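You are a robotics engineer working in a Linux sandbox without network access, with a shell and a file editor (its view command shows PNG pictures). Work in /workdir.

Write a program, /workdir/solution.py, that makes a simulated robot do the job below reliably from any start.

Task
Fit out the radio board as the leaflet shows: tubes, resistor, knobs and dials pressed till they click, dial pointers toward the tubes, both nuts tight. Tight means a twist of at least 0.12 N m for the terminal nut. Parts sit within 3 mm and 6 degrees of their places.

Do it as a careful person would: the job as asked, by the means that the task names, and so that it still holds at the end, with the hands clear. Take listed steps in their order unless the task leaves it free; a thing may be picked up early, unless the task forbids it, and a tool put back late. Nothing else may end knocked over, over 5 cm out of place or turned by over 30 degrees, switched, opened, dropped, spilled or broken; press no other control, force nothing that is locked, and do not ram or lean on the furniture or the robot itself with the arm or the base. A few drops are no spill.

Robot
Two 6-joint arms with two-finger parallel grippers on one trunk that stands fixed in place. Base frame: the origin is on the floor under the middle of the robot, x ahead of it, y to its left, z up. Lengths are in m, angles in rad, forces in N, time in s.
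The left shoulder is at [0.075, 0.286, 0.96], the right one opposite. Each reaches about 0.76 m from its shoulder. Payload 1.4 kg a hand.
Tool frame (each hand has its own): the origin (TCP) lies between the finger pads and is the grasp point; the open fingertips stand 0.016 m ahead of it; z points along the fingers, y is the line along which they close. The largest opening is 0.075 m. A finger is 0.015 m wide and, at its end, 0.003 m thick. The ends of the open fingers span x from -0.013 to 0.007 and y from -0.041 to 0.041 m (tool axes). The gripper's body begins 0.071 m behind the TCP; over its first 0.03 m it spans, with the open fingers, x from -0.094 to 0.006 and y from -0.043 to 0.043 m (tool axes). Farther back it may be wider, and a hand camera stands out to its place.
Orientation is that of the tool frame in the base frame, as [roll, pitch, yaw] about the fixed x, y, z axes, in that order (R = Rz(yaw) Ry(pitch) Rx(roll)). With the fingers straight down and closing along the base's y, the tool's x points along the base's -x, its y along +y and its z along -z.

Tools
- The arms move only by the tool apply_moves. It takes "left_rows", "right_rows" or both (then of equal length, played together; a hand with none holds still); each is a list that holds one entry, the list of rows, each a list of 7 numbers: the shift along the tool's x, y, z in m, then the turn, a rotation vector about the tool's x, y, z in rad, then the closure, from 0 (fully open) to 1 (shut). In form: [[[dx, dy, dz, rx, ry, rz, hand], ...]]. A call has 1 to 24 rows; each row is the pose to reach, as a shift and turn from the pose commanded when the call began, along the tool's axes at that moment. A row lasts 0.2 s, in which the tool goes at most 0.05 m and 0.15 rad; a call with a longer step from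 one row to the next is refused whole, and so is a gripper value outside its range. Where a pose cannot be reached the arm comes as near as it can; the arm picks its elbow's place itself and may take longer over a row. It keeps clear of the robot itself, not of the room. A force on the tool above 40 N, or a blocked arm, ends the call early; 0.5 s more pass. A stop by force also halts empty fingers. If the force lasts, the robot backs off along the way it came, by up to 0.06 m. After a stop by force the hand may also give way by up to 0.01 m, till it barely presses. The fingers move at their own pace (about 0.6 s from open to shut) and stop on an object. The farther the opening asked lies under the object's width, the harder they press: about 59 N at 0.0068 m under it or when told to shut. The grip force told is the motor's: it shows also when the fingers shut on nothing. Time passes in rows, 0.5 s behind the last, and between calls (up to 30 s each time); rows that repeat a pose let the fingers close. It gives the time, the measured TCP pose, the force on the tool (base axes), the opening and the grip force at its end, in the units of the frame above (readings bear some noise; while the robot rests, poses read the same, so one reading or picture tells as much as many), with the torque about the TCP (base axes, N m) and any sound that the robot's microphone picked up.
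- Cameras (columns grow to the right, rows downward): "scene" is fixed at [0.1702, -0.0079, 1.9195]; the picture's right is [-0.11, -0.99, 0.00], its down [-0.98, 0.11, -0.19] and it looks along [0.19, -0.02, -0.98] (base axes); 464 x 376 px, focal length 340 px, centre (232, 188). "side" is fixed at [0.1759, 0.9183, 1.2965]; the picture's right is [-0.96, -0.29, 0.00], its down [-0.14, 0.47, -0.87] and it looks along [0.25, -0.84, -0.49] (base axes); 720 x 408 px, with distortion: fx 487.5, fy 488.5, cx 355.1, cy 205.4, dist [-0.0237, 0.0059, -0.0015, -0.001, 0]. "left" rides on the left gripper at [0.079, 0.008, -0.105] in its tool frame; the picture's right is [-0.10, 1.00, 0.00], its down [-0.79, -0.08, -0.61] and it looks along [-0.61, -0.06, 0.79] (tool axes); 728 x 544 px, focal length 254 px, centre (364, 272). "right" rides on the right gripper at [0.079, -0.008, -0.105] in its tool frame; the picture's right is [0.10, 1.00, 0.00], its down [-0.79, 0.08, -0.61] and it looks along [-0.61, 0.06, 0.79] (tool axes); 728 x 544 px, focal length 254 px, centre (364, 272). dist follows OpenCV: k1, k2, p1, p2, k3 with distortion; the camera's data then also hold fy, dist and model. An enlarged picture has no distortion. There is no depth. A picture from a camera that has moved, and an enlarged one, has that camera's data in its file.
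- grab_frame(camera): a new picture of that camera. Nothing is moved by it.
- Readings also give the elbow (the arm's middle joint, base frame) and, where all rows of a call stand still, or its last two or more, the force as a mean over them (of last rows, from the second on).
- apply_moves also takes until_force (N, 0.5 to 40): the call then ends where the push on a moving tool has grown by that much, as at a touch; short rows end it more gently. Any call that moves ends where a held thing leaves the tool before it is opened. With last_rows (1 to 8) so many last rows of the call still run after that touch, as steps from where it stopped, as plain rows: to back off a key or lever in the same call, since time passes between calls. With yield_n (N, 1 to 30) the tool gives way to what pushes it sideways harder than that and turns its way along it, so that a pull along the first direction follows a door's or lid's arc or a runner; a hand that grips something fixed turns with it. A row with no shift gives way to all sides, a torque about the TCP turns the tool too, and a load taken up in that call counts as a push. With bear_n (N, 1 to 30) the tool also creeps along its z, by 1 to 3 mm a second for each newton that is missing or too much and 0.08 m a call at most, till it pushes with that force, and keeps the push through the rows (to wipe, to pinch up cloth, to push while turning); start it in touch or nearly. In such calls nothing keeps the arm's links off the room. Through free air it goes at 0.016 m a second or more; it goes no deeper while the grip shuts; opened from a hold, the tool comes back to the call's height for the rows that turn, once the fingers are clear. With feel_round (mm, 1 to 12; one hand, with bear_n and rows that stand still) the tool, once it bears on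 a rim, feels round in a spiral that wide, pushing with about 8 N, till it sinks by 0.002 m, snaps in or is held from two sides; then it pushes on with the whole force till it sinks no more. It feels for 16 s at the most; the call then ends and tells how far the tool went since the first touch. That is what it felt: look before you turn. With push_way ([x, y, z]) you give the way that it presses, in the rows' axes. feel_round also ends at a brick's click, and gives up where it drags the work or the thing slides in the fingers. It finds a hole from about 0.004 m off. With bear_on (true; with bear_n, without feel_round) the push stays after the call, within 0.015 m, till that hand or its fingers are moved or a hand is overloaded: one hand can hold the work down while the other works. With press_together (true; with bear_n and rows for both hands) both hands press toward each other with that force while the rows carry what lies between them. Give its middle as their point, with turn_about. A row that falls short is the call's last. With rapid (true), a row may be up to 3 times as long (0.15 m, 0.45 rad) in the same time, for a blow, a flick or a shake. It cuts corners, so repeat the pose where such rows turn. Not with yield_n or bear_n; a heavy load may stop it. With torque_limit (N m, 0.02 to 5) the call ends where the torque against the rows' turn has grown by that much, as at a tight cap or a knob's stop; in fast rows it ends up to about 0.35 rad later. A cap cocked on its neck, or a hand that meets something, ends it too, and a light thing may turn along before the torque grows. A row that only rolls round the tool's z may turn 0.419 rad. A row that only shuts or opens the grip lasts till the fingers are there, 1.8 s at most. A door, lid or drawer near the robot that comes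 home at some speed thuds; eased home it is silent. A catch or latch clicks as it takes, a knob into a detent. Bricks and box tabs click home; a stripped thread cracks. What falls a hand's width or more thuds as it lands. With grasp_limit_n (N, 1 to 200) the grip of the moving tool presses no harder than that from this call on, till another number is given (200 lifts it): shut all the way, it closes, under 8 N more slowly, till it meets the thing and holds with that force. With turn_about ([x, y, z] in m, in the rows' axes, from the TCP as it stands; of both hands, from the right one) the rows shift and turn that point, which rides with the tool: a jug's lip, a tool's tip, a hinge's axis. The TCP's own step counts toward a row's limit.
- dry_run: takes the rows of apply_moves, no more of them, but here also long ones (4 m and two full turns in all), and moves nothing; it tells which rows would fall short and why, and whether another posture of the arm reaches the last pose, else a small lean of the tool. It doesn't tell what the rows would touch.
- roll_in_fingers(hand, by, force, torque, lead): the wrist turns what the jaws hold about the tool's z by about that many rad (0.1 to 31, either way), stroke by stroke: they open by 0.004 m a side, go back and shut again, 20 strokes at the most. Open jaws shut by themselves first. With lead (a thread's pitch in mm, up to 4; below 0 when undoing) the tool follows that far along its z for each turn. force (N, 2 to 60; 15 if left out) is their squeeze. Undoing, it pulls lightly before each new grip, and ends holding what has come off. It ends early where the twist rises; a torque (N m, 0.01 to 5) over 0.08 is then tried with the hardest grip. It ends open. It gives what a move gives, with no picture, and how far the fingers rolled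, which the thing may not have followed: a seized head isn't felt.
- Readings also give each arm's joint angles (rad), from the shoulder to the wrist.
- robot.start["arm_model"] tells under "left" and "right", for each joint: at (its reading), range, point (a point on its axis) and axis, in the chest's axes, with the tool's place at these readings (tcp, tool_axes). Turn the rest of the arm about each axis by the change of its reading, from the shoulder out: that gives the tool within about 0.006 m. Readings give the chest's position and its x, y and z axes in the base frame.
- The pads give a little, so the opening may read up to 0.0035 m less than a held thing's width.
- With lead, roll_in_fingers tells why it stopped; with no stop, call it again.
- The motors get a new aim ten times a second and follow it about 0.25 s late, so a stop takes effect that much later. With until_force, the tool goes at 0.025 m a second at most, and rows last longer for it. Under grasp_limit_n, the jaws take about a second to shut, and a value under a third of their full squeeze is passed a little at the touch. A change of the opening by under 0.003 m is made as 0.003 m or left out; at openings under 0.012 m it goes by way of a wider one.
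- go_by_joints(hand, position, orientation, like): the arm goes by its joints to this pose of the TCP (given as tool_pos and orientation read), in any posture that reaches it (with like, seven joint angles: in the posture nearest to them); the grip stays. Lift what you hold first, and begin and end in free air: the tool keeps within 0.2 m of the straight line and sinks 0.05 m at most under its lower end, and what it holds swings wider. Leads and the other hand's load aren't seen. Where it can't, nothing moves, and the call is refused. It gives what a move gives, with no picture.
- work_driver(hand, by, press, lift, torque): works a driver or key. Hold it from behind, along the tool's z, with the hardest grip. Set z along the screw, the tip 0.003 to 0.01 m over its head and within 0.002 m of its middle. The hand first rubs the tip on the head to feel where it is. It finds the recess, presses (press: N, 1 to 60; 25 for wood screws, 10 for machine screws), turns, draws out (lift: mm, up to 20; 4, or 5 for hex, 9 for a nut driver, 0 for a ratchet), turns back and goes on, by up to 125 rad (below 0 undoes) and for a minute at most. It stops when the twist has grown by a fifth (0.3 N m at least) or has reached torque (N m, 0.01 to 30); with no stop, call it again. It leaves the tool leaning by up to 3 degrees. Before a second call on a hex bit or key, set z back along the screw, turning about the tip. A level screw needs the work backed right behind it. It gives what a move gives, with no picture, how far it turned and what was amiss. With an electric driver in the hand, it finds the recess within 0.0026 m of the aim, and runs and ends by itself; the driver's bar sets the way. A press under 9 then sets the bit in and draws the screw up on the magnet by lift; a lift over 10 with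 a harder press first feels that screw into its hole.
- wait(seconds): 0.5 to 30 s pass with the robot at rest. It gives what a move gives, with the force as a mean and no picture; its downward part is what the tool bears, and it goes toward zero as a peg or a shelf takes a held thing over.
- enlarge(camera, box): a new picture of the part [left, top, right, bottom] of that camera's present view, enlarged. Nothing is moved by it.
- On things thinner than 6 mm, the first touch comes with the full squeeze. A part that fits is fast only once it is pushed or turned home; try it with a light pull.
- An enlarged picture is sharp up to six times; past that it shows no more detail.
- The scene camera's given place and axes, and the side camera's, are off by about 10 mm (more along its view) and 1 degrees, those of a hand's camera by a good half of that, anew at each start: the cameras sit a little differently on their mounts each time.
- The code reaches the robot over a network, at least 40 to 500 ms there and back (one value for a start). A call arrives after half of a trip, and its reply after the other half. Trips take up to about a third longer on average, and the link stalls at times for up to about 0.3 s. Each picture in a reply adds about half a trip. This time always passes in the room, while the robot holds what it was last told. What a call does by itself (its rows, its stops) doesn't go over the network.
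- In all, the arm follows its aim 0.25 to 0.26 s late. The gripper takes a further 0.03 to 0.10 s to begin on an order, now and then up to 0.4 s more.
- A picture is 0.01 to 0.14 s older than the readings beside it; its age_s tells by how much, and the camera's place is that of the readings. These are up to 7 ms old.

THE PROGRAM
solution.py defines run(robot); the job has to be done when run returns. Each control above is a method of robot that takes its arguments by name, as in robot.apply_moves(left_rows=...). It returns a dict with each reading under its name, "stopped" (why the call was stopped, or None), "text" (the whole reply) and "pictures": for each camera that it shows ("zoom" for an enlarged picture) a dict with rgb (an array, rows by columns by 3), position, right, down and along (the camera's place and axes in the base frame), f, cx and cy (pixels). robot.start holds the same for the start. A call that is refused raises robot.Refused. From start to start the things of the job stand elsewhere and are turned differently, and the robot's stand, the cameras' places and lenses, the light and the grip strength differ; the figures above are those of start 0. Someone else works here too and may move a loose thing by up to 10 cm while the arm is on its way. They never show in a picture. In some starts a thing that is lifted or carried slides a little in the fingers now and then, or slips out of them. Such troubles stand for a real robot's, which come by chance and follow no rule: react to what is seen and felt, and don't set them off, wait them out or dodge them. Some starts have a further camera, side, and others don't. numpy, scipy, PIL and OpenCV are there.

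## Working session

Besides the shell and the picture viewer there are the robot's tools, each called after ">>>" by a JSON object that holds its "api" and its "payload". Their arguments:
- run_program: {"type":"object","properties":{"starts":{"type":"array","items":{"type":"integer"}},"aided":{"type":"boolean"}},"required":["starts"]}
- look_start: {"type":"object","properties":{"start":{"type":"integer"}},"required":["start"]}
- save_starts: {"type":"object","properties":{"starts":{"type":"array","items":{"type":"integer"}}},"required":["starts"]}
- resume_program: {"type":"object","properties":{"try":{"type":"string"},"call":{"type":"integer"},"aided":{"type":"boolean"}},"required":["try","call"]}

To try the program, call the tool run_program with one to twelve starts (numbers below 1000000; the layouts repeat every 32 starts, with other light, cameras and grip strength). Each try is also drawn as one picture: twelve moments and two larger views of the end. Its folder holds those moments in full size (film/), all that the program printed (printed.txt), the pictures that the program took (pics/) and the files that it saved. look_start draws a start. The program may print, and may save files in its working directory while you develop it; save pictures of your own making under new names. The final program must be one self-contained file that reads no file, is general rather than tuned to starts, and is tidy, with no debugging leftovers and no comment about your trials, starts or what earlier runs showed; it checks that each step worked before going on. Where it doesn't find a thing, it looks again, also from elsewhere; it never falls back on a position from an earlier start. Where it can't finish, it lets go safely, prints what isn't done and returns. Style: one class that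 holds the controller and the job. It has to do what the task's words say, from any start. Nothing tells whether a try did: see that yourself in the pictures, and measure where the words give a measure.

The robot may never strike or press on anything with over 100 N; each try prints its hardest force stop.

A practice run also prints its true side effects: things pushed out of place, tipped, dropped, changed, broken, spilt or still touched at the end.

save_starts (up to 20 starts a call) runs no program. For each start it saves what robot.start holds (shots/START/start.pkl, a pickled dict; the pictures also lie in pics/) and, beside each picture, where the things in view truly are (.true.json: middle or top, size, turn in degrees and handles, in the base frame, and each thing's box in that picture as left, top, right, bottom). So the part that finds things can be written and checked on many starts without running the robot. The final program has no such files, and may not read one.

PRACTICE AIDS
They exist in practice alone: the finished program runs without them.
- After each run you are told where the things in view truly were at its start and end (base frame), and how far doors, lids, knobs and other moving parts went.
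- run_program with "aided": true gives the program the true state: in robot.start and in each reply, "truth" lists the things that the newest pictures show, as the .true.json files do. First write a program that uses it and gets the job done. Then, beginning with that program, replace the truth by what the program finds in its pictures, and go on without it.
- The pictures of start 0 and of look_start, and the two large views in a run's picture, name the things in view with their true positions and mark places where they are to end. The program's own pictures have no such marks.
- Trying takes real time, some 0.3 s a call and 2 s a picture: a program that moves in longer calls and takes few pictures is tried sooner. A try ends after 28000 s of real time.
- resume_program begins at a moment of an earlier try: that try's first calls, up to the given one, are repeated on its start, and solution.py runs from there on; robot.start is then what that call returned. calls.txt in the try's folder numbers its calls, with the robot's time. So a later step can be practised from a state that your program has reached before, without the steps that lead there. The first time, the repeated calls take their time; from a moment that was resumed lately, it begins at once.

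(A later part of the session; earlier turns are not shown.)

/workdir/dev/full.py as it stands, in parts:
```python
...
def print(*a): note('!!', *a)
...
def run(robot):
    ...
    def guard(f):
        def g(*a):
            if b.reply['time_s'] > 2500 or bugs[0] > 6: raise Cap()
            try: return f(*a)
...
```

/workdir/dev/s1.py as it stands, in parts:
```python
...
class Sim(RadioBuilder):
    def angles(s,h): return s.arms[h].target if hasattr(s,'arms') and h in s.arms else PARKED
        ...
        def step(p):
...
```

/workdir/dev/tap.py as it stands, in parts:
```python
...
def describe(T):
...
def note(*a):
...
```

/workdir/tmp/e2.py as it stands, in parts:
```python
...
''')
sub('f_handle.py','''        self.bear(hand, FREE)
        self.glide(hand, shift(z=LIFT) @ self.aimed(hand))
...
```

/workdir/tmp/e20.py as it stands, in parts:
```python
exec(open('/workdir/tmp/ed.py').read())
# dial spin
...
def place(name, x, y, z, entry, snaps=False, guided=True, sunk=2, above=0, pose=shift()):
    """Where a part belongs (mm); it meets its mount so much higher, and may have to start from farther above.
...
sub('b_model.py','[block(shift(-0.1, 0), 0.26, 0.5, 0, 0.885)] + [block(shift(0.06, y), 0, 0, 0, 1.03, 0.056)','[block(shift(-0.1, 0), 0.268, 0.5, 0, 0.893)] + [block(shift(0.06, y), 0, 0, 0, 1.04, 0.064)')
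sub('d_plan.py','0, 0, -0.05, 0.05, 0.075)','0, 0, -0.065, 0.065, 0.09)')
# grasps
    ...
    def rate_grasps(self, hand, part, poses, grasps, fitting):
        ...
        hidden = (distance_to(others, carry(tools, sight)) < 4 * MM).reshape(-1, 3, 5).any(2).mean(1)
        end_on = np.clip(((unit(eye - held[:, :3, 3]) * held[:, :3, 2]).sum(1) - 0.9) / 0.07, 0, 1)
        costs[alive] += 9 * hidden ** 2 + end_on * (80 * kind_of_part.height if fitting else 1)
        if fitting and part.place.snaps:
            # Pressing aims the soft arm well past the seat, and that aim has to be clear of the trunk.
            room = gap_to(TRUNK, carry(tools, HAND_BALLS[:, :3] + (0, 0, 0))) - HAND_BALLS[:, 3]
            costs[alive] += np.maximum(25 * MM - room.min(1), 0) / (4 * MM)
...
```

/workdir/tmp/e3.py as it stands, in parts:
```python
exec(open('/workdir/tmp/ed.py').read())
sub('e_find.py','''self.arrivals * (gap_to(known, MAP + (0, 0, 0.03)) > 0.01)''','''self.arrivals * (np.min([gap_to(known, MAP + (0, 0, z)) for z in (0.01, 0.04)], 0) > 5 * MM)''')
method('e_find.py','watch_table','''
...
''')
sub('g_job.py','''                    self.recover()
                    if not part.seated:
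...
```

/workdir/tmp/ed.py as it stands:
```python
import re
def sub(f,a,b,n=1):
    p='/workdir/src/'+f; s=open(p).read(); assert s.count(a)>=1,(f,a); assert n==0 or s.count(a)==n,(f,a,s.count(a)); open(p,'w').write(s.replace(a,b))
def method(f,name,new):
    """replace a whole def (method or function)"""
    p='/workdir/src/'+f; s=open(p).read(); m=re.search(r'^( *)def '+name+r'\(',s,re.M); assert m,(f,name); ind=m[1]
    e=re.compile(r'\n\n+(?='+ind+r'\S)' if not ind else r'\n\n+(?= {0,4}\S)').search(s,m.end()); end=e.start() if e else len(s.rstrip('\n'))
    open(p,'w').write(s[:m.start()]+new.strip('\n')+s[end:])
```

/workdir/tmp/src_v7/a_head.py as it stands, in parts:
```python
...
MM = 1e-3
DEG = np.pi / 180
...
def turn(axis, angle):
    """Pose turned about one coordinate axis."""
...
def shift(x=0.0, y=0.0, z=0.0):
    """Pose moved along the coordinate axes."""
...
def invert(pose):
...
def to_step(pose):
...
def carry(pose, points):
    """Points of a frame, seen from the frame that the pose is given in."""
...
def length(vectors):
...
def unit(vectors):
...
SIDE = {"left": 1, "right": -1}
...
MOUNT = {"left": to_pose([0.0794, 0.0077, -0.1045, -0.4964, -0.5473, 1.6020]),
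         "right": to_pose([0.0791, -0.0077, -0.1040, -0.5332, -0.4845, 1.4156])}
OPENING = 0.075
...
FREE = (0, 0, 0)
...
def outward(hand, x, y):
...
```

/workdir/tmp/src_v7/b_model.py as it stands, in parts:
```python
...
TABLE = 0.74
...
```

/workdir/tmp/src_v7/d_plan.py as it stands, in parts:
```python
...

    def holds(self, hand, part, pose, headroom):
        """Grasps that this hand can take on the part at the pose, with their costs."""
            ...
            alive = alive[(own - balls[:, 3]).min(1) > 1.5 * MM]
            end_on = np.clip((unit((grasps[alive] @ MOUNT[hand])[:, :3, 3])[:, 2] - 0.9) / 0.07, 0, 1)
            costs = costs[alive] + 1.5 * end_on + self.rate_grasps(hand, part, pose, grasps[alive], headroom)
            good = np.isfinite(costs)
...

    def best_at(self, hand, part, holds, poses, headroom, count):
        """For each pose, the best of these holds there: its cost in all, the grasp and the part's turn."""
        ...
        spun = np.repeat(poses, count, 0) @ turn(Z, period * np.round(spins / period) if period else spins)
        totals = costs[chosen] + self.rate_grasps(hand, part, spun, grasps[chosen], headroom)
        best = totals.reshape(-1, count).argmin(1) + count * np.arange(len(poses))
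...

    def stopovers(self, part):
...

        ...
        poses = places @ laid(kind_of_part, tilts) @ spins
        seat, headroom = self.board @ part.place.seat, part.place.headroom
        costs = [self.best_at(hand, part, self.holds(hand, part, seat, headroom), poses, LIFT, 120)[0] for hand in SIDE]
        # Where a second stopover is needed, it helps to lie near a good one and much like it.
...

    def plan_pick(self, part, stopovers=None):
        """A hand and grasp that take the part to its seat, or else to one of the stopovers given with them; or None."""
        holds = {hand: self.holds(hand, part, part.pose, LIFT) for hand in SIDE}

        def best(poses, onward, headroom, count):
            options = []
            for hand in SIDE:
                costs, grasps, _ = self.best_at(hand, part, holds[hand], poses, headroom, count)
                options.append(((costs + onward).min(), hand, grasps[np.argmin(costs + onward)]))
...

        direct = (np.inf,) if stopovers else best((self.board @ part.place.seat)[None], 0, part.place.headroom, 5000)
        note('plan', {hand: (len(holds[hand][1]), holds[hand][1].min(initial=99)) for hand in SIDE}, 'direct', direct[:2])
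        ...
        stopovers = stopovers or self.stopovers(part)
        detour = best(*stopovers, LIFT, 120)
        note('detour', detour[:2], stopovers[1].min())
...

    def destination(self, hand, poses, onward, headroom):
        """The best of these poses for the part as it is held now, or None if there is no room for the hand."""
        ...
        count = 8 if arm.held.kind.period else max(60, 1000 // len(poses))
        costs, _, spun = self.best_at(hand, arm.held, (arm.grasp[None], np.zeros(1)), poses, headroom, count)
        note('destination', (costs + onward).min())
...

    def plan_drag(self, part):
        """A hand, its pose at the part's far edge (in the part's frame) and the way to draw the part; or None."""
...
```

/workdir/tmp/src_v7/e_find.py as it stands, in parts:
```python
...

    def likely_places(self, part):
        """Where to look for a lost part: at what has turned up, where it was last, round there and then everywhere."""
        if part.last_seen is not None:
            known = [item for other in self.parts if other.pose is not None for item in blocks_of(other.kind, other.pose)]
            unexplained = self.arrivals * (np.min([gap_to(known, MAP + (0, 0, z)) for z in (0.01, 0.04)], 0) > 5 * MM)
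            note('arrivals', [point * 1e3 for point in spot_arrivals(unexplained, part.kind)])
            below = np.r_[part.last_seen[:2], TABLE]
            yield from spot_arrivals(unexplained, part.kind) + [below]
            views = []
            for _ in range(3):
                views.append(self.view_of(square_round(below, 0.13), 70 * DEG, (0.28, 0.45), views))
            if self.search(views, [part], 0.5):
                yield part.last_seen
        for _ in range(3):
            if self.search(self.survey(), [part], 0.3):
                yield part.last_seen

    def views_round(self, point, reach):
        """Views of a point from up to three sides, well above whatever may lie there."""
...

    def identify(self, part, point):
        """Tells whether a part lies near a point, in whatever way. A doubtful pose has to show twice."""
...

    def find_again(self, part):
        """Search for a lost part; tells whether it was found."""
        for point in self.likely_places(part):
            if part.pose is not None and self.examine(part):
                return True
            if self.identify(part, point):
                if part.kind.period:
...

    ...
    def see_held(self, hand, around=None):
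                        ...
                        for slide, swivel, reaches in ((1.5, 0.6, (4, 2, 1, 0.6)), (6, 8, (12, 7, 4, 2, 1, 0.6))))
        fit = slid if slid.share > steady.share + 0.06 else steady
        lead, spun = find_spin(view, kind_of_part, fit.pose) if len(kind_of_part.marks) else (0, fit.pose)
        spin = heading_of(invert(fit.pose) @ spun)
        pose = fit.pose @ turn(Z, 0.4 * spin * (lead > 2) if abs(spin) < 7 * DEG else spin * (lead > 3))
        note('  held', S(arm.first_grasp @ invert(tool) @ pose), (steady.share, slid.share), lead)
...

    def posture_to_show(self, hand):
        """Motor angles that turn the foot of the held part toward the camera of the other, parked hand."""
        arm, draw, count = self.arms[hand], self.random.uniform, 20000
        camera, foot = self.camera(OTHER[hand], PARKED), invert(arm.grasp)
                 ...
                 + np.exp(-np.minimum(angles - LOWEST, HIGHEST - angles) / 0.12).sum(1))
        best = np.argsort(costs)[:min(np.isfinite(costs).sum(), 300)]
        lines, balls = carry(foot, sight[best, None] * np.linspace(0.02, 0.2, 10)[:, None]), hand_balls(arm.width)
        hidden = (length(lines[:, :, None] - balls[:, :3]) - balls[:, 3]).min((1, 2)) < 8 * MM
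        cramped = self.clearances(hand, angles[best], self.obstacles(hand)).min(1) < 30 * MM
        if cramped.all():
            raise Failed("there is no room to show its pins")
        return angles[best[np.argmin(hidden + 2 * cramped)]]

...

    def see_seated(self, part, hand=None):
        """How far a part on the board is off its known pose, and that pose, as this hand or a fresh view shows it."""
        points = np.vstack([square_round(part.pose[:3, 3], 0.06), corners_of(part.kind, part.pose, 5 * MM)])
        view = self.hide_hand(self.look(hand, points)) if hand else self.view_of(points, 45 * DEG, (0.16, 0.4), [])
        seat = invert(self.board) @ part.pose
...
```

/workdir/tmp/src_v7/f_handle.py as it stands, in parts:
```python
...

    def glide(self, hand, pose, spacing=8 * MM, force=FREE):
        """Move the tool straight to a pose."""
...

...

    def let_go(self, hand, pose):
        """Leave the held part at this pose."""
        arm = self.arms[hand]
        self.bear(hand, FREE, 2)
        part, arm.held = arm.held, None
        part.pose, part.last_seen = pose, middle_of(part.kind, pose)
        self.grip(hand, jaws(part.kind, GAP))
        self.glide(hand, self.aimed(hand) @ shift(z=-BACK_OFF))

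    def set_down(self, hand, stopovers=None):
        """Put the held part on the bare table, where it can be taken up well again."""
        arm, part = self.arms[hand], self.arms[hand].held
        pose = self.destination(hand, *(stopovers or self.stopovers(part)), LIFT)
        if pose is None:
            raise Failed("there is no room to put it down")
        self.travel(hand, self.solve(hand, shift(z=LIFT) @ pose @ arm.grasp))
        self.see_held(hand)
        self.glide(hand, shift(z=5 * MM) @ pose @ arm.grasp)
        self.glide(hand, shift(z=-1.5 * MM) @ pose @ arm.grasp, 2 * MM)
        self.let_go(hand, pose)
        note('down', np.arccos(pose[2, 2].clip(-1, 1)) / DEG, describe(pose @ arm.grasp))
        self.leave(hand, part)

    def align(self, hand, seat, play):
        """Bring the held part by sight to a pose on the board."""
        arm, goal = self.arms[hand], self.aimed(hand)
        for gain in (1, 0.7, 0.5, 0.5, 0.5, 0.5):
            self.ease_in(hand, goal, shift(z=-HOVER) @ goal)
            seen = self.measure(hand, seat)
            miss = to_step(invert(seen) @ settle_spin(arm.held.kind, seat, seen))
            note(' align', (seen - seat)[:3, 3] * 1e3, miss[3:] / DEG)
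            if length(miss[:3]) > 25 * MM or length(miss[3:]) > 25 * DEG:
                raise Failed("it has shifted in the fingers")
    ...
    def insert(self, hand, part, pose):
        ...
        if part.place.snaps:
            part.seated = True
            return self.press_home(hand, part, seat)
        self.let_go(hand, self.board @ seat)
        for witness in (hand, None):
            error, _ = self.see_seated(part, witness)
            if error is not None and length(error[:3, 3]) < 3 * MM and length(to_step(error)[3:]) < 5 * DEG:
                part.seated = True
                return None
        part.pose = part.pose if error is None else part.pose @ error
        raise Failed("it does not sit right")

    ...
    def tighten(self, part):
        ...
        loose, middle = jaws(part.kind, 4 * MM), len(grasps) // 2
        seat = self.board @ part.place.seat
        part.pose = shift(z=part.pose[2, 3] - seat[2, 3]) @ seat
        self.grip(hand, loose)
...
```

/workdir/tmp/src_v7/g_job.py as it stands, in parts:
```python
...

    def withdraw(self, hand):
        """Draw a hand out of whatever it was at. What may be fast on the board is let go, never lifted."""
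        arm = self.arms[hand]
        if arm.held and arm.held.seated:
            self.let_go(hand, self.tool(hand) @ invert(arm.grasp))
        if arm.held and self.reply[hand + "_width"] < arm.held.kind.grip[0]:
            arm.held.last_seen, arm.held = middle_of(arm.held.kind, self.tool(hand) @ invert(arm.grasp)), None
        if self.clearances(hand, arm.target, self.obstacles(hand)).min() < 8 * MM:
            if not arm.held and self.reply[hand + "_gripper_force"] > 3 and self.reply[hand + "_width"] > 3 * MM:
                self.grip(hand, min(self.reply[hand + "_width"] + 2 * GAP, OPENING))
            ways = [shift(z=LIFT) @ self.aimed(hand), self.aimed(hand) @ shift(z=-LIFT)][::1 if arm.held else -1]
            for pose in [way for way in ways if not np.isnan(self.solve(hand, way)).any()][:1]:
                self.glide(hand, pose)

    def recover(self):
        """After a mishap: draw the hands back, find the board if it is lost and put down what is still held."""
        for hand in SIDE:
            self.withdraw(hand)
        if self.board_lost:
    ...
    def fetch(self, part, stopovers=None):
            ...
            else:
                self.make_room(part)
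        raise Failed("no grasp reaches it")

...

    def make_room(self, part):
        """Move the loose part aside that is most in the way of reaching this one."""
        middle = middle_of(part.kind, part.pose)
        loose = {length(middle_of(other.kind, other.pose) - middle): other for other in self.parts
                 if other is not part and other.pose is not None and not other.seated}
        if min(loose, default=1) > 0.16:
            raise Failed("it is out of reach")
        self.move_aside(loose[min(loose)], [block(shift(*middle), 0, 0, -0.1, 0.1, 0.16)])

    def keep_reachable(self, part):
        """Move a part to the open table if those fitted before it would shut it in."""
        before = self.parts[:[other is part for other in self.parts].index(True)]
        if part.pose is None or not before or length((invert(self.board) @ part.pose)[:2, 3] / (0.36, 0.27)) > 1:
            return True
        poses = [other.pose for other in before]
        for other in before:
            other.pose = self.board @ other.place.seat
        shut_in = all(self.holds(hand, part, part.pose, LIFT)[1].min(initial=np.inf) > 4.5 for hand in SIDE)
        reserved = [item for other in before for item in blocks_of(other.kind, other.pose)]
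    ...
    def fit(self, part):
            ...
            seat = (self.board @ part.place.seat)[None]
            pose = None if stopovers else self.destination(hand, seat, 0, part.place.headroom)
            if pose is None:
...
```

```bash
cd /workdir && cat >> tmp/e20.py <<'EOF'
sub('d_plan.py','''        end_on = np.clip(((unit(eye - held[:, :3, 3]) * held[:, :3, 2]).sum(1) - 0.9) / 0.07, 0, 1)
        costs[alive] += 9 * hidden ** 2 + end_on * (80 * kind_of_part.height if fitting else 1)
''','''        facing = (unit(eye - held[:, :3, 3]) * held[:, :3, 2]).sum(1)
        costs[alive] += 9 * hidden ** 2 + np.interp(facing, (0.9, 0.97), (0, 80 * kind_of_part.height if fitting else 1))
        if fitting and len(kind_of_part.marks):
            costs[alive] += np.interp(facing, (0.37, 0.5), (1.2, 0))
''')
sub('d_plan.py','HAND_BALLS[:, :3] + (0, 0, 0))','HAND_BALLS[:, :3])')
sub('d_plan.py','def holds(self, hand, part, pose, headroom):','def holds(self, hand, part, pose, fitting=False):')
sub('d_plan.py','''            end_on = np.clip((unit((grasps[alive] @ MOUNT[hand])[:, :3, 3])[:, 2] - 0.9) / 0.07, 0, 1)
            costs = costs[alive] + 1.5 * end_on + self.rate_grasps(hand, part, pose, grasps[alive], headroom)''','''            costs = costs[alive] + self.rate_grasps(hand, part, pose, grasps[alive], fitting)''')
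sub('d_plan.py','def best_at(self, hand, part, holds, poses, headroom, count):','def best_at(self, hand, part, holds, poses, count, fitting=False):')
sub('d_plan.py','grasps[chosen], headroom)','grasps[chosen], fitting)')
sub('d_plan.py','''        seat, headroom = self.board @ part.place.seat, part.place.headroom
        costs = [self.best_at(hand, part, self.holds(hand, part, seat, headroom), poses, LIFT, 120)[0] for hand in SIDE]''','''        seat = self.board @ part.place.seat
        costs = [self.best_at(hand, part, self.holds(hand, part, seat, fitting=True), poses, 120)[0] for hand in SIDE]''')
sub('d_plan.py','self.holds(hand, part, part.pose, LIFT)','self.holds(hand, part, part.pose)')
sub('f_handle.py','self.holds(hand, part, part.pose, LIFT)','self.holds(hand, part, part.pose)')
sub('g_job.py','self.holds(hand, part, part.pose, LIFT)','self.holds(hand, part, part.pose)')
sub('d_plan.py','def best(poses, onward, headroom, count):','def best(poses, onward, count, fitting=False):')
sub('d_plan.py','holds[hand], poses, headroom, count)','holds[hand], poses, count, fitting)')
sub('d_plan.py','[None], 0, part.place.headroom, 5000)','[None], 0, 5000, fitting=True)')
sub('d_plan.py','best(*stopovers, LIFT, 120)','best(*stopovers, 120)')
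sub('d_plan.py','def destination(self, hand, poses, onward, headroom):','def destination(self, hand, poses, onward=0, fitting=False):')
sub('d_plan.py','np.zeros(1)), poses, headroom, count)','np.zeros(1)), poses, count, fitting)')
sub('g_job.py','self.destination(hand, seat, 0, part.place.headroom)','self.destination(hand, seat, fitting=True)')
method('d_plan.py','plan_drag','''
    def best_drag(self, hand, part):
        """Cost, hand, its pose at the part's far edge (in the part's frame) and the way to draw the part."""
        draw, count, kind_of_part, middle = self.random.uniform, 6000, part.kind, middle_of(part.kind, part.pose)
        headings = outward(hand, *middle[:2]) + 2.2 * draw(-1, 1, count) ** 3
        tools, facing = to_touches(kind_of_part, part.pose, headings, draw(0.5, 1.25, count),
                                   self.random.choice((-np.pi / 2, 0, np.pi / 2), count))
        tools = shift(*(-2 * MM * facing).T) @ tools
        ways = (turn(Z, headings + draw(-0.6, 0.6, count)) @ (-1, 0, 0, 0))[:, :3] * draw(0.025, 0.1, count)[:, None]
        # A steep side hooks the part well, but would tip a tall one.
        costs = (40 * length((middle + ways)[:, :2] - (0.42, 0.28 * SIDE[hand])) - 3 * (facing * unit(ways)).sum(1)
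                 * (1 if middle[2] - TABLE < kind_of_part.radius * 1.2 else 0))
        things, obstacles = self.things(part), self.obstacles(hand, without=part)
        now = gap_to(things, carry(part.pose, kind_of_part.balls[:, :3])) - kind_of_part.balls[:, 3]
        for stage in [shift(*(share * ways).T) for share in (0, 0.3, 0.65, 1)]:
            alive = np.isfinite(costs)
            room = gap_to(things, carry(stage[alive] @ part.pose, kind_of_part.balls[:, :3])) - kind_of_part.balls[:, 3]
            costs[alive] += np.where(room.min(1) > min(now.min() - 1 * MM, 4 * MM), 0, np.inf)
            costs[alive] += 0.4 * self.rate_poses(hand, stage[alive] @ tools[alive], obstacles, 0)
        for stage in (tools @ shift(z=-BACK_OFF), shift(*(ways + (0, 0, LIFT)).T) @ tools):
            alive = np.isfinite(costs)
            costs[alive] += 0.1 * self.rate_poses(hand, stage[alive], obstacles, 0)
        return costs.min(), hand, invert(part.pose) @ tools[costs.argmin()], ways[costs.argmin()]

    def plan_drag(self, part):
        """The best way to draw a part out, or None; where ways are scarce, more are tried."""
        for rounds in (1, 10):
            cost, *plan = min((self.best_drag(hand, part) for hand in [*SIDE] * rounds), key=first_of)
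            note('drag', cost, plan[0], describe(part.pose @ plan[1]), plan[2] * 1e3)
            if np.isfinite(cost):
                return plan
        return None
''')
# finding
method('e_find.py','likely_places','''
    def likely_places(self, part):
        """Sets of points to search for a lost part: what has turned up and where it was, round there, then anywhere."""
        if part.last_seen is not None:
            known = [item for other in self.parts if other.pose is not None for item in blocks_of(other.kind, other.pose)]
            unexplained = self.arrivals * (np.min([gap_to(known, MAP + (0, 0, z)) for z in (0.01, 0.04)], 0) > 5 * MM)
            note('arrivals', [point * 1e3 for point in spot_arrivals(unexplained, part.kind)])
            below = np.r_[part.last_seen[:2], TABLE]
            yield spot_arrivals(unexplained, part.kind) + [below]
            views = []
            for _ in range(3):
                views.append(self.view_of(square_round(below, 0.13), 70 * DEG, (0.28, 0.45), views))
            if self.search(views, [part], 0.5):
                yield [part.last_seen]
        for _ in range(3):
            if self.search(self.survey(), [part], 0.3):
                yield [part.last_seen]
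''')
method('e_find.py','identify','''
    def identify(self, part, points):
        """Tells whether a part lies near one of these points, in whatever way. A doubtful pose has to show twice."""
        kind_of_part, part.pose = part.kind, None
        things = [item for item in self.things() if not any(item is rack for rack in self.racks)]
        leads = [(0.6, point, np.inf, 2) for point in points]
        while leads:
            _, point, earlier, looks_left = leads.pop(np.argmax([lead[0] for lead in leads]))
            self.doubt += 0.06 * (length((MAP - point)[..., :2]) < 0.03) * looks_left
            views = self.views_round(point, 0.6 * kind_of_part.height + 0.035)
            share, pose = find_pose(views, kind_of_part, point, things, self.racks) if len(views) > 1 else (0, None)
            note('identify', point * 1e3, share, pose is not None and (middle_of(part.kind, pose) * 1e3, np.arccos(pose[2, 2].clip(-1, 1)) / DEG))
            if share > 0.42:
                point, spine = middle_of(kind_of_part, pose), carry(pose, kind_of_part.balls[:, :3])
                if share > 0.7 or (share > 0.53 and abs(spine - earlier).max() < 6 * MM):
                    part.pose, part.last_seen = pose, point
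                    return True
                leads += [(share, point, spine, looks_left - 1)] if looks_left else []
        return False
''')
sub('e_find.py','''        for point in self.likely_places(part):''','''        for points in self.likely_places(part):''')
sub('e_find.py','if self.identify(part, point):','if self.identify(part, points):')
sub('e_find.py','''        fit = slid if slid.share > steady.share + 0.06 else steady
''','''        # A loose fit always finds a few edges more; the farther it has strayed, the more it has to gain.
        strayed = abs(to_step(invert(steady.pose) @ slid.pose)[:5] / (4 * MM, 4 * MM, 6 * MM, 4 * DEG, 4 * DEG)).max()
        fit = slid if slid.share > steady.share + np.interp(strayed, (0.5, 1), (0.07, 0.16)) else steady
''')
sub('e_find.py','''turn(Z, 0.4 * spin * (lead > 2) if abs(spin) < 7 * DEG else spin * (lead > 3))''','''turn(Z, spin * (0.4 if abs(spin) < 7 * DEG else 1) * (lead > 8))''')
sub('e_find.py','def see_seated(self, part, hand=None):','def see_seated(self, part, hand=None, elevation=45 * DEG):')
sub('e_find.py','self.view_of(points, 45 * DEG, (0.16, 0.4), [])','self.view_of(points, elevation, (0.16, 0.4), [])')
open('/workdir/src/e_find.py','a').write('''
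    def check_place(self, part, hand=None):
        """Look whether a part that nothing holds down sits in its place: with this hand, and then from lower down."""
        part.pose = self.board @ part.place.seat
        for witness, elevation, highest in ((hand, 45, 2.5 * MM), (None, 30, 3.5 * MM)):
            error, _ = self.see_seated(part, witness, elevation * DEG)
            if error is not None and error[2, 3] < highest and length(error[:2, 3]) < 4.5 * MM and error[2, 2] > np.cos(5 * DEG):
                part.seated, part.last_seen = True, middle_of(part.kind, part.pose)
                return
        part.pose = None
''')
# handling
method('f_handle.py','let_go','''
    def let_go(self, hand, pose):
        """Leave the held part at this pose and draw back as far as the arm can."""
        arm = self.arms[hand]
        with suppress(Stopped):
            self.bear(hand, FREE, 2)
        part, arm.held = arm.held, None
        part.pose, part.last_seen = pose, middle_of(part.kind, pose)
        self.grip(hand, jaws(part.kind, GAP))
        try:
            self.glide(hand, self.aimed(hand) @ shift(z=-BACK_OFF))
        except Failed:
            self.withdraw(hand)
''')
method('f_handle.py','set_down','''
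    def set_down(self, hand, stopovers=None):
        """Put the held part on the bare table, where it can be taken up well again; if need be, from just above it."""
        arm, part = self.arms[hand], self.arms[hand].held
        poses, onward = stopovers or self.stopovers(part)
        for height in (0, 3 * MM, 6 * MM, 12 * MM):
            pose = self.destination(hand, shift(z=height) @ poses, onward)
            if pose is not None:
                break
        else:
            raise Failed("there is no room to put it down")
        self.travel(hand, self.solve(hand, shift(z=LIFT) @ pose @ arm.grasp))
        try:
            self.see_held(hand)
        except Failed:
            if self.has_slipped(hand):
                raise
        self.glide(hand, shift(z=5 * MM) @ pose @ arm.grasp)
        self.glide(hand, shift(z=-1.5 * MM) @ pose @ arm.grasp, 2 * MM)
        self.let_go(hand, shift(z=-height) @ pose)
        note('down', np.arccos(pose[2, 2].clip(-1, 1)) / DEG, describe(pose @ arm.grasp), height * 1e3)
        self.leave(hand, part)
''')
sub('f_handle.py','''    def glide(self, hand''','''    def has_slipped(self, hand):
        part = self.arms[hand].held
        return part is not None and self.reply[hand + "_width"] < part.kind.grip[0]

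    def glide(self, hand''')
sub('f_handle.py','''        for witness in (hand, None):
            error, _ = self.see_seated(part, witness)
            if error is not None and length(error[:3, 3]) < 3 * MM and length(to_step(error)[3:]) < 5 * DEG:
                part.seated = True
                return None
        part.pose = part.pose if error is None else part.pose @ error
        raise Failed("it does not sit right")''','''        self.check_place(part, hand)
        if not part.seated:
            raise Failed("it does not sit right")''')
sub('f_handle.py','''            part.seated = True
            return self.press_home(hand, part, seat)
        self.let_go(hand, self.board @ seat)
        self.check_place(part, hand)
''','''            part.seated = True
            self.press_home(hand, part, seat)
        else:
            self.let_go(hand, self.board @ seat)
            self.check_place(part, hand)
''')
method('g_job.py','withdraw','''
    def withdraw(self, hand):
        """Draw a hand out of whatever it was at. What may be fast on the board is let go, never lifted."""
        arm = self.arms[hand]
        if arm.held and arm.held.seated:
            self.let_go(hand, self.tool(hand) @ invert(arm.grasp))
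        if self.has_slipped(hand):
            arm.held.last_seen, arm.held = middle_of(arm.held.kind, self.tool(hand) @ invert(arm.grasp)), None
        if self.clearances(hand, arm.target, self.obstacles(hand)).min() < 8 * MM:
            if not arm.held and self.reply[hand + "_gripper_force"] > 3 and self.reply[hand + "_width"] > 3 * MM:
                self.grip(hand, min(self.reply[hand + "_width"] + 2 * GAP, OPENING))
            up = np.array([1.0] if arm.held else [0, 0.5, 1])[:, None]
            reach = np.linspace(0.25, 1, 4) * LIFT
            ways = shift(z=up * reach) @ self.aimed(hand) @ shift(z=(up - 1) * reach)
            room = np.minimum(self.clearances(hand, self.solve(hand, ways), self.obstacles(hand)).min(-1), 4 * MM)
            with suppress(Failed):
                self.glide(hand, ways[np.nan_to_num(room, nan=-1).sum(1).argmax(), -1])
''')
method('g_job.py','persist','''
    def account_for(self, part, anew):
        """After a mishap with a part, find out where it is, if asked without trusting its known pose."""
        off_place = np.inf if part.last_seen is None else length((part.last_seen - (self.board @ part.place.seat)[:3, 3])[:2])
        if off_place < 0.03 and not part.seated and not part.place.snaps:
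            self.check_place(part)
        self.inspect()
        if not part.seated:
            part.pose = None if anew else part.pose
            self.watch_table(part)

    def persist(self, step, part):
        """Repeat a step until it tells that it is done or one trouble keeps coming back; tells whether it got there."""
        troubles, troubled = [], False
        for _ in range(16):
            try:
                if troubled:
                    self.recover()
                    self.account_for(part, anew=troubles.count(troubles[-1]) > 1)
                    troubled = False
                if step(part):
                    return True
            except (Failed, self.robot.Refused) as trouble:
                print(f"{part.kind.name}: {trouble}")
                troubles, troubled = troubles + [str(trouble)], True
                if troubles.count(troubles[-1]) > 4:
                    break
        return False
''')
method('g_job.py','make_room','''
    def make_room(self, part):
        """Move aside the loose part that stands in the way of reaching this one."""
        middle = middle_of(part.kind, part.pose)
        loose = sorted(((length(middle_of(other.kind, other.pose) - middle), other, other.pose) for other in self.parts
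                        if other is not part and other.pose is not None and not other.seated), key=first_of)
        hindrance = None
        for distance, other, _ in loose:
            if distance < 0.2 and not hindrance:
                other.pose = None
                hindrance = other if self.plan_pick(part) or self.plan_drag(part) else None
        for _, other, pose in loose:
            other.pose = pose
        if not hindrance:
            raise Failed("it is out of reach")
        self.move_aside(hindrance, [block(shift(*middle), 0, 0, -0.1, 0.1, 0.16)])
        self.scene = self.overview()
''')
EOF
python tmp/e20.py && ./mk.sh full && cat dev/s1.py
```

```text
exec(open('dev/p5.py').read())
class Sim(RadioBuilder):
    def angles(s,h): return s.arms[h].target if hasattr(s,'arms') and h in s.arms else PARKED
    def play(s,h,path,force=FREE):
        a=s.arms[h]; path=np.array(path); assert not np.isnan(path).any(); a.target=path[-1]
        s.reply=dict(s.reply); s.reply[h+'_width']=a.width; s.reply[h+'_gripper_force']=0; s.reply[h+'_wrist_force']=0
    def ease_in(s,h,pose,on): s.arms[h].target=s.line(h,pose,pose)[-1]; s.line(h,pose,on)
    def grip(s,h,w):
        s.arms[h].width=w; r=w or jaws(s.cur.kind,0); s.reply[h+'_width']=r; return r
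    def look(s,h,points=None,box=None): return SimpleNamespace(hand=h,angles=s.arms[h].target,pose=s.camera(h))
    def hide_hand(s,v): return v
    def locate(s,p):
        if p.pose is None:
            T=s.left; t=np.arccos(T[2,2].clip(-1,1)); t=max(x for x in p.kind.tilts[:,0] if x<t+1e-3); pl=shift(*mid(p.kind,T)[:2],TABLE)@turn(Z,np.arctan2(T[1,2],T[0,2]))
            p.pose=pl@laid(p.kind,t)@turn(Z,1.0)
        s.cur=p; v=s.view_of(corners_of(p.kind,p.pose,.02),(24 if p.kind.extras else 55)*DEG,(.16,.4),[]); r=v.pose[:3,3]-mid(p.kind,p.pose); note('view',v.hand,length(r),np.arcsin(unit(r)[2])/DEG)
    def watch_table(s,p=None):
        if p: p.pose=s.left if getattr(s,'keep',None) is None else s.keep
    def inspect(s): s.keep=s.cur.pose
    def overview(s): pass
    def refit(s,v,k,pose): return SimpleNamespace(pose=pose,share=1)
    def see_held(s,h,around=None): s.reply[h+'_width']=jaws(s.arms[h].held.kind,0)
    def measure(s,h,seat):
        T=invert(s.board)@s.tool(h)@invert(s.arms[h].grasp); return shift(z=-min((T-seat)[2,3],.02))@T if s.leaning else T
    leaning=False
    def leave(s,h,p): s.left=p.pose; super().leave(h,p)
    def see_pins(s,h):
        q=s.posture_to_show(h); s.travel(h,q); note('show',q)
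    def bear(s,h,f,steps=3): s.leaning=f[2]<0
    def press(s,h): return True
    def see_seated(s,p,h=None): return shift(),p.pose
    def tighten(s,part):
        h,G=s.plan_strokes(part); part.pose=s.board@part.place.seat; s.grip(h,jaws(part.kind,.004)); s.travel(h,s.solve(h,shift(z=LIFT)@part.pose@G[len(G)//2])); part.pose=shift(z=-THREAD)@part.pose; s.arms[h].target=s.solve(h,shift(z=LIFT)@part.pose@G[-3]); len(G)<14 and print('   strokes',h,len(G),describe(part.pose@G[len(G)//2]))
    def drag(s,p,*k): a=mid(p.kind,p.pose); super().drag(p,*k); print('   drag',p.kind.name,a[:2],'->',mid(p.kind,p.pose)[:2],[n for n in NOTES if n.startswith('drag')][-1])
    def set_down(s,h,st=None): p=s.arms[h].held; a=mid(p.kind,s.tool(h)@invert(s.arms[h].grasp)); super().set_down(h,st); print('   down',p.kind.name,h,a[:2],'->',mid(p.kind,s.left)[:2],[n for n in NOTES if n.startswith('down')][-1])
def sim(i):
    D=load(f'01[23]_start{i}'); b=Sim(Dummy()); b.board_lost=False; b.board_history=[D['board'][-1]]; b.reply={h+k:0 for h in SIDE for k in ('_width','_gripper_force')}
    for h in SIDE: b.arms[h].errors=D['arms'][h].errors; b.arms[h].target=PARKED
    b.walls,b.racks,b.table=pickle.load(open(f'tmp/furn{i}.pkl','rb'))
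    for p,T in zip(b.parts,pickle.load(open(f'tmp/res{i}.pkl','rb'))):
        m=mid(p.kind,T); flip=shift(*m)@turn(Z,np.pi)@shift(*-m)@T
        if i==3 and is_upright(T) and 'tube' in p.kind.name: T=shift(.457,.335,TABLE+.005) if m[0]>.3 else shift(.197,.309,TABLE)@p.kind.rests[0]
        if i==4 and p.kind.name=='red coil': T=flip
        if i==8 and m[0]>.68 and 'silv' in p.kind.name: T=shift(.019,.011)@flip
        p.pose=T; p.last_seen=m
    return b
if __name__=='__main__':
  for i in map(int,sys.argv[1:]):
    t0=time.time(); b=sim(i); NOTES.clear(); print('START',i,b.board_history[-1])
    if os.environ.get('FLIP'):
        for k,p in enumerate(b.parts):
            if p.kind.name in('can','nut','knob','dial') or k==6: p.pose=shift(*mid(p.kind,p.pose)[:2],TABLE)@turn(Z,k)@laid(p.kind,p.kind.tilts[2 if k%2==0 else 1,0])
    for p in b.parts: b.persist(b.keep_reachable,p)
    for k,p in enumerate(b.parts):
        note('==',k,p.kind.name); n=[0]
        def step(p):
            n[0]+=1
            return True if n[0]>5 else b.fit(p)
        b.persist(step,p)
        if not p.seated:
            print('   FAILED',k,p.kind.name,p.last_seen[:2],p.pose[:3,2] if p.pose is not None else None); p.pose=b.board@p.place.seat; p.done=True
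            for a in b.arms.values(): a.held=None; a.target=PARKED
    open(f'tmp/notes{i}.txt','w').write('\n'.join(NOTES)); print('   time',round(time.time()-t0),flush=True)
```

```bash
cd /workdir && sed -i 's/def see_seated(s,p,h=None)/def see_seated(s,p,h=None,e=0)/' dev/s1.py && ls tmp/furn*.pkl | wc -l && (OMP_NUM_THREADS=1 timeout 560 python dev/s1.py 0 2 4 6 8 10 > tmp/sa.txt 2>&1 & OMP_NUM_THREADS=1 timeout 560 python dev/s1.py 1 3 5 7 9 11 > tmp/sb.txt 2>&1; wait); cat tmp/sa.txt tmp/sb.txt | cut -c1-150
```

```text
17
START 0 [ 0.43 -0.05 -1.57]
   down silvered tube left [0.29 0.22] -> [0.29 0.22] down 86.00 lean 17 to 77 cam -17 tilt -1 0.00
   down silvered tube left [0.26 0.03] -> [0.29 0.22] down 86.00 lean 19 to 59 cam -18 tilt 7 0.00
   down dial right [ 0.41 -0.51] -> [ 0.43 -0.3 ] down 0.00 lean 42 to 56 cam 42 tilt -0 0.00
   time 30
START 2 [ 0.46 -0.06 -1.58]
   drag silvered tube [0.73 0.23] -> [0.69 0.25] drag 9.82 left lean 58 to -2 cam 0 tilt 58 [-48.1 27.9 0.0]
   down silvered tube left [0.69 0.25] -> [0.58 0.45] down 86.00 lean 44 to -61 cam 42 tilt 12 0.00
   down silvered tube left [0.36 0.25] -> [0.37 0.29] down 86.00 lean 10 to 55 cam 9 tilt -5 0.00
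   down silvered tube left [0.72 0.42] -> [0.35 0.27] down 86.00 lean 44 to -63 cam 44 tilt -6 0.00
   down amber tube left [0.49 0.45] -> [0.37 0.3 ] down 86.00 lean 5 to -12 cam 1 tilt -5 0.00
   time 36
START 4 [ 0.46  0.05 -1.39]
   down silvered tube left [0.65 0.11] -> [ 0.35 -0.13] down 86.00 lean 43 to -67 cam 43 tilt 3 0.00
   down silvered tube left [0.67 0.29] -> [ 0.35 -0.15] down 86.00 lean 37 to -82 cam 37 tilt 1 0.00
   down silvered tube left [0.48 0.53] -> [ 0.35 -0.14] down 86.00 lean 12 to -75 cam 12 tilt -1 0.00
   down amber tube left [0.69 0.39] -> [0.36 0.46] down 86.00 lean 7 to 80 cam 7 tilt -1 0.00
red coil: there is no room to show its pins
   down red coil right [ 0.52 -0.21] -> [ 0.43 -0.19] down 90.00 lean 22 to 18 cam 22 tilt -1 0.00
red coil: there is no room to show its pins
   down red coil right [ 0.42 -0.19] -> [ 0.43 -0.19] down 90.00 lean 28 to 95 cam 2 tilt 28 0.00
   down blue coil right [0.22 0.1 ] -> [ 0.44 -0.21] down 0.00 lean 53 to -39 cam 53 tilt -0 0.00
   drag nut [ 0.79 -0.28] -> [ 0.74 -0.26] drag 15.22 right lean 64 to 9 cam 0 tilt -64 [-58.9 20.2 0.0]
   drag nut [ 0.74 -0.26] -> [ 0.65 -0.26] drag 7.92 right lean 43 to -4 cam 0 tilt 43 [-85.1 -3.4 0.0]
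   down dial right [ 0.39 -0.43] -> [ 0.51 -0.36] down 0.00 lean 46 to 11 cam 46 tilt -0 0.00
   time 48
START 6 [ 0.4  -0.01 -1.59]
   down silvered tube left [0.65 0.32] -> [0.42 0.47] down 0.00 lean 46 to -50 cam -46 tilt 0 0.00
   down silvered tube left [0.25 0.44] -> [0.32 0.46] down 86.00 lean 17 to 131 cam -17 tilt 2 0.00
   down amber tube left [0.24 0.05] -> [0.35 0.36] down 86.00 lean 4 to -126 cam 2 tilt -3 0.00
   down dial right [ 0.4  -0.47] -> [ 0.38 -0.27] down 0.00 lean 42 to 72 cam 42 tilt -0 0.00
   down dial right [ 0.64 -0.46] -> [ 0.42 -0.37] down 0.00 lean 35 to 22 cam 35 tilt 0 0.00
   time 39
START 8 [ 0.5   0.05 -1.56]
   down silvered tube left [0.67 0.23] -> [0.35 0.34] down 86.00 lean 8 to 108 cam 8 tilt 0 0.00
   down silvered tube left [0.64 0.56] -> [0.37 0.41] down 86.00 lean 3 to 65 cam 1 tilt -2 0.00
   drag silvered tube [0.78 0.45] -> [0.69 0.42] drag 12.47 left lean 65 to 26 cam 0 tilt -65 [-86.7 -32.5 0.0]
   down silvered tube left [0.69 0.42] -> [ 0.38 -0.2 ] down 86.00 lean 44 to -30 cam 43 tilt 7 0.00
   down amber tube left [0.32 0.21] -> [0.36 0.43] down 86.00 lean 9 to 102 cam -8 tilt 3 0.00
   drag red coil [0.68 0.07] -> [0.65 0.13] drag 12.76 left lean 44 to -33 cam 0 tilt -44 [-33.1 62.7 0.0]
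   down dial right [ 0.66 -0.07] -> [ 0.48 -0.2 ] down 0.00 lean 48 to 12 cam 48 tilt 0 0.00
   time 38
START 10 [ 0.48 -0.04 -1.63]
   down silvered tube left [0.71 0.25] -> [0.35 0.16] down 0.00 lean 46 to 51 cam -46 tilt 0 0.00
   down silvered tube left [0.34 0.23] -> [0.35 0.27] down 86.00 lean 8 to -54 cam -3 tilt -8 0.00
   drag amber tube [0.76 0.39] -> [0.68 0.34] drag 9.66 left lean 57 to 5 cam 0 tilt 57 [-79.7 -49.9 0.0]
   down amber tube left [0.68 0.34] -> [0.39 0.25] down 86.00 lean 37 to 56 cam 37 tilt -1 0.00
   time 31
START 1 [ 0.48 -0.02 -1.61]
   down silvered tube left [0.65 0.07] -> [0.35 0.43] down 86.00 lean 27 to 106 cam 26 tilt -5 0.00
   down silvered tube left [0.71 0.35] -> [0.35 0.46] down 86.00 lean 35 to 66 cam 35 tilt -3 0.00
   down silvered tube left [0.34 0.27] -> [0.36 0.21] down 86.00 lean 5 to 119 cam 2 tilt 5 0.00
   down amber tube left [0.35 0.35] -> [0.34 0.4 ] down 86.00 lean 4 to -177 cam -2 tilt -3 0.00
   drag dial [ 0.74 -0.48] -> [ 0.67 -0.43] drag 12.83 right lean 67 to -34 cam 0 tilt -67 [-62.3 48.6 0.0]
   down dial right [ 0.67 -0.43] -> [ 0.52 -0.33] down 0.00 lean 41 to 11 cam 41 tilt 0 0.00
   time 37
START 3 [ 0.39  0.02 -1.56]
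   down silvered tube left [0.3  0.47] -> [0.55 0.4 ] down 86.00 lean 22 to 78 cam -21 tilt 7 0.00
   down can left [0.31 0.33] -> [0.59 0.47] down 0.00 lean 28 to 17 cam 28 tilt -0 0.00
   down amber tube left [0.56 0.17] -> [0.31 0.44] down 86.00 lean 8 to 164 cam -5 tilt -6 0.00
   time 37
START 5 [ 0.31 -0.05  1.7 ]
   down silvered tube left [0.33 0.38] -> [0.32 0.44] down 86.00 lean 2 to -66 cam -2 tilt -0 0.00
   down silvered tube left [0.64 0.34] -> [0.33 0.43] down 86.00 lean 42 to 66 cam 42 tilt -1 0.00
   down amber tube left [0.56 0.06] -> [0.55 0.45] down 0.00 lean 64 to -18 cam 64 tilt 0 0.00
   down resistor right [ 0.32 -0.31] -> [ 0.3  -0.34] down 90.00 lean 2 to -93 cam 2 tilt 0 0.00
   time 32
START 7 [ 0.39 -0.03 -1.58]
   down silvered tube left [0.32 0.29] -> [0.6 0.3] down 86.00 lean 10 to 16 cam -3 tilt 10 0.00
   down amber tube left [0.2  0.03] -> [0.31 0.48] down 86.00 lean 9 to 60 cam -5 tilt 7 0.00
   down dial right [ 0.7  -0.34] -> [ 0.56 -0.34] down 0.00 lean 41 to -83 cam 41 tilt 0 0.00
   time 31
START 9 [ 0.44 -0.05 -1.58]
   down amber tube left [0.59 0.02] -> [0.5  0.45] down 86.00 lean 35 to 105 cam 35 tilt -3 0.00
   down silvered tube left [0.68 0.21] -> [0.35 0.47] down 86.00 lean 28 to -71 cam 27 tilt -6 0.00
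   down silvered tube left [0.69 0.41] -> [0.3  0.04] down 86.00 lean 9 to -97 cam 8 tilt 1 0.00
   time 27
START 11 [ 0.36 -0.03  1.57]
   drag resistor [ 0.21 -0.19] -> [ 0.27 -0.27] drag 6.04 right lean 50 to 156 cam 0 tilt -50 [55.7 -79.2 0.0]
   down resistor right [ 0.27 -0.27] -> [ 0.3  -0.34] down 90.00 lean 19 to 119 cam -19 tilt 1 0.00
   down silvered tube left [0.36 0.39] -> [0.25 0.47] down 86.00 lean 15 to 145 cam 11 tilt 10 0.00
   down silvered tube left [0.53 0.05] -> [0.32 0.46] down 86.00 lean 14 to -41 cam 14 tilt -1 0.00
   down amber tube left [0.66 0.3 ] -> [0.57 0.28] down 86.00 lean 38 to -64 cam 38 tilt 3 0.00
   down amber tube left [0.57 0.28] -> [0.32 0.44] down 86.00 lean 3 to 64 cam 3 tilt -0 0.00
   down amber tube left [0.31 0.44] -> [ 0.53 -0.06] down 0.00 lean 60 to -87 cam 60 tilt 0 0.00
   down green coil right [0.17 0.1 ] -> [ 0.43 -0.26] down 0.00 lean 33 to 75 cam -33 tilt 0 0.00
red coil: there is no room to show its pins
   down red coil right [ 0.51 -0.26] -> [ 0.56 -0.27] down 90.00 lean 8 to 70 cam 8 tilt -0 0.00
red coil: there is no room to show its pins
   down red coil right [ 0.55 -0.27] -> [ 0.37 -0.33] down 90.00 lean 4 to 63 cam 1 tilt 4 0.00
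red coil: there is no room to show its pins
   down red coil right [ 0.36 -0.33] -> [ 0.57 -0.36] down 90.00 lean 10 to -18 cam 9 tilt -4 0.00
red coil: there is no room to show its pins
   down red coil right [ 0.56 -0.36] -> [ 0.56 -0.27] down 90.00 lean 19 to 52 cam 19 tilt 1 0.00
red coil: there is no room to show its pins
   FAILED 6 red coil [ 0.56 -0.27] None
   time 55
```

```bash
cd /workdir && cat > tmp/e21.py <<'EOF'
exec(open('/workdir/tmp/ed.py').read())
sub('e_find.py','''        best = np.argsort(costs)[:min(np.isfinite(costs).sum(), 300)]''','''        best = np.argsort(costs)[:np.isfinite(costs).sum()]
        best = best[self.clearances(hand, angles[best], self.obstacles(hand)).min(1) > 18 * MM][:300]
        if not len(best):
            raise Failed("there is no room to show its pins")''')
sub('e_find.py','''        cramped = self.clearances(hand, angles[best], self.obstacles(hand)).min(1) < 30 * MM
        if cramped.all():
            raise Failed("there is no room to show its pins")
        return angles[best[np.argmin(hidden + 2 * cramped)]]''','''        return angles[best[np.argmin(hidden)]]''')
sub('e_find.py','''        return angles[best[np.argmin(hidden)]]''','''        note('show', len(best), costs[best[np.argmin(hidden)]], np.arccos(-sight[best[np.argmin(hidden)], 2]) / DEG, hidden.min())
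        return angles[best[np.argmin(hidden)]]''')
EOF
python tmp/e21.py && ./mk.sh full && (OMP_NUM_THREADS=1 timeout 560 python dev/s1.py 4 12 14 16 > tmp/sa.txt 2>&1 & OMP_NUM_THREADS=1 timeout 560 python dev/s1.py 11 13 15 > tmp/sb.txt 2>&1; wait); cat tmp/sa.txt tmp/sb.txt | cut -c1-150 | grep -v 'down silv\|down amber'; grep -h '^show [0-9]' tmp/notes{4,11,12,13,14,15,16}.txt | tr '\n' ';'
```

```text
START 4 [ 0.46  0.05 -1.39]
   down red coil right [0.21 0.08] -> [ 0.35 -0.34] down 90.00 lean 28 to -136 cam 5 tilt -27 0.00
   drag nut [ 0.79 -0.28] -> [ 0.73 -0.26] drag 15.47 right lean 65 to 7 cam 0 tilt -65 [-60.2 18.6 0.0]
   down dial right [ 0.39 -0.43] -> [ 0.48 -0.23] down 0.00 lean 46 to 48 cam 46 tilt -0 0.00
   time 41
START 12 [ 0.48 -0.06 -1.58]
   drag amber tube [0.77 0.39] -> [0.68 0.37] drag 9.93 left lean 60 to 7 cam 0 tilt -60 [-95.4 -24.7 0.0]
   drag knob [ 0.79 -0.35] -> [ 0.7  -0.32] drag 11.88 right lean 61 to -13 cam 0 tilt 61 [-94.5 28.5 0.0]
   time 31
START 14 [ 0.53  0.07 -1.54]
   down dial right [ 0.73 -0.36] -> [0.36 0.03] down 0.00 lean 48 to 44 cam 48 tilt -0 0.00
   time 37
START 16 [ 0.31  0.01 -1.6 ]
   down nut right [ 0.36 -0.44] -> [0.49 0.13] down 0.00 lean 41 to 78 cam 41 tilt -0 0.00
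   strokes left 12 lean 34 to -84 cam 34 tilt 0
   down nut right [ 0.27 -0.43] -> [0.5  0.08] down 0.00 lean 35 to 76 cam 35 tilt -0 0.00
   strokes left 12 lean 17 to -122 cam -17 tilt 0
   drag knob [ 0.37 -0.49] -> [ 0.39 -0.4 ] drag 3.17 right lean 34 to -74 cam 0 tilt -34 [14.9 96.2 0.0]
   down dial right [ 0.31 -0.32] -> [ 0.34 -0.29] down 0.00 lean 21 to 53 cam 21 tilt -0 0.00
   time 42
START 11 [ 0.36 -0.03  1.57]
   drag resistor [ 0.21 -0.19] -> [ 0.27 -0.27] drag 6.04 right lean 50 to 156 cam 0 tilt -50 [55.7 -79.2 0.0]
   down resistor right [ 0.27 -0.27] -> [ 0.3  -0.34] down 90.00 lean 19 to 119 cam -19 tilt 1 0.00
   down red coil right [0.18 0.13] -> [ 0.37 -0.33] down 90.00 lean 4 to -137 cam -2 tilt -3 0.00
   down red coil right [0.18 0.11] -> [ 0.39 -0.33] down 90.00 lean 8 to -112 cam -6 tilt -5 0.00
   down red coil right [0.14 0.13] -> [ 0.44 -0.26] down 0.00 lean 44 to 76 cam -44 tilt 0 0.00
   time 47
START 13 [ 0.54  0.03 -1.54]
   drag silvered tube [0.79 0.39] -> [0.73 0.34] drag 12.59 left lean 64 to 23 cam 0 tilt -64 [-57.4 -53.3 0.0]
   drag resistor [ 0.58 -0.36] -> [ 0.49 -0.32] drag 1.42 right lean 30 to -7 cam 30 tilt -0 [-90.5 42.3 0.0]
   drag nut [ 0.76 -0.4 ] -> [ 0.72 -0.32] drag 13.03 right lean 55 to -31 cam 0 tilt 55 [-44.9 72.7 0.0]
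   down nut right [ 0.72 -0.32] -> [ 0.41 -0.17] down 0.00 lean 45 to -32 cam 45 tilt 0 0.00
   down dial right [ 0.4  -0.35] -> [ 0.4  -0.06] down 0.00 lean 14 to -27 cam 14 tilt -0 0.00
   drag nut [ 0.43 -0.46] -> [ 0.41 -0.43] drag 6.32 right lean 59 to -48 cam 0 tilt -59 [-25.0 23.2 0.0]
   time 55
Traceback (most recent call last):
  File "/workdir/dev/s1.py", line 49, in <module>
    t0=time.time(); b=sim(i); NOTES.clear(); print('START',i,b.board_history[-1])
                      ~~~^^^
  File "/workdir/dev/s1.py", line 37, in sim
    D=load(f'01[23]_start{i}'); b=Sim(Dummy()); b.board_lost=False; b.board_history=[D['board'][-1]]; b.reply={h+k:0 for h in SIDE for k in ('_width',
                                                                                     ~~~~~~~~~~^^^^
IndexError: list index out of range
show 53 1.95 41.26 False;show 29 0.82 37.28 False;show 74 2.03 35.58 False;show 76 1.60 33.03 False;show 59 1.81 41.21 False;show 16 1.70 30.26 False;show 19 0.91 36.45 False;show 50 1.18 30.60 False;show 64 2.98 56.50 False;show 77 3.11 47.36 False;show 61 1.55 40.57 False;show 60 1.73 40.68 False;show 53 1.81 43.62 False;show 85 1.17 33.94 False;show 99 2.48 43.56 False;show 79 1.60 37.21 False;show 58 2.44 48.12 False;show 145 1.28 37.40 False;show 55 1.97 45.69 False;show 47 2.71 52.83 False;show 48 2.96 50.01 False;show 58 3.02 44.00 False;grep: tmp/notes15.txt: No such file or directory
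```

```bash
cd /workdir && cat > tmp/e22.py <<'EOF'
exec(open('/workdir/tmp/ed.py').read())
sub('e_find.py','self.random.uniform, 20000','self.random.uniform, 60000')
sub('e_find.py','''        note('show', len(best), costs[best[np.argmin(hidden)]], np.arccos(-sight[best[np.argmin(hidden)], 2]) / DEG, hidden.min())
''','')
EOF
python tmp/e22.py && sed -i 's/> 2500 or/> 2800 or/' dev/full.py && ./mk.sh full
```

```text
(no output)
```

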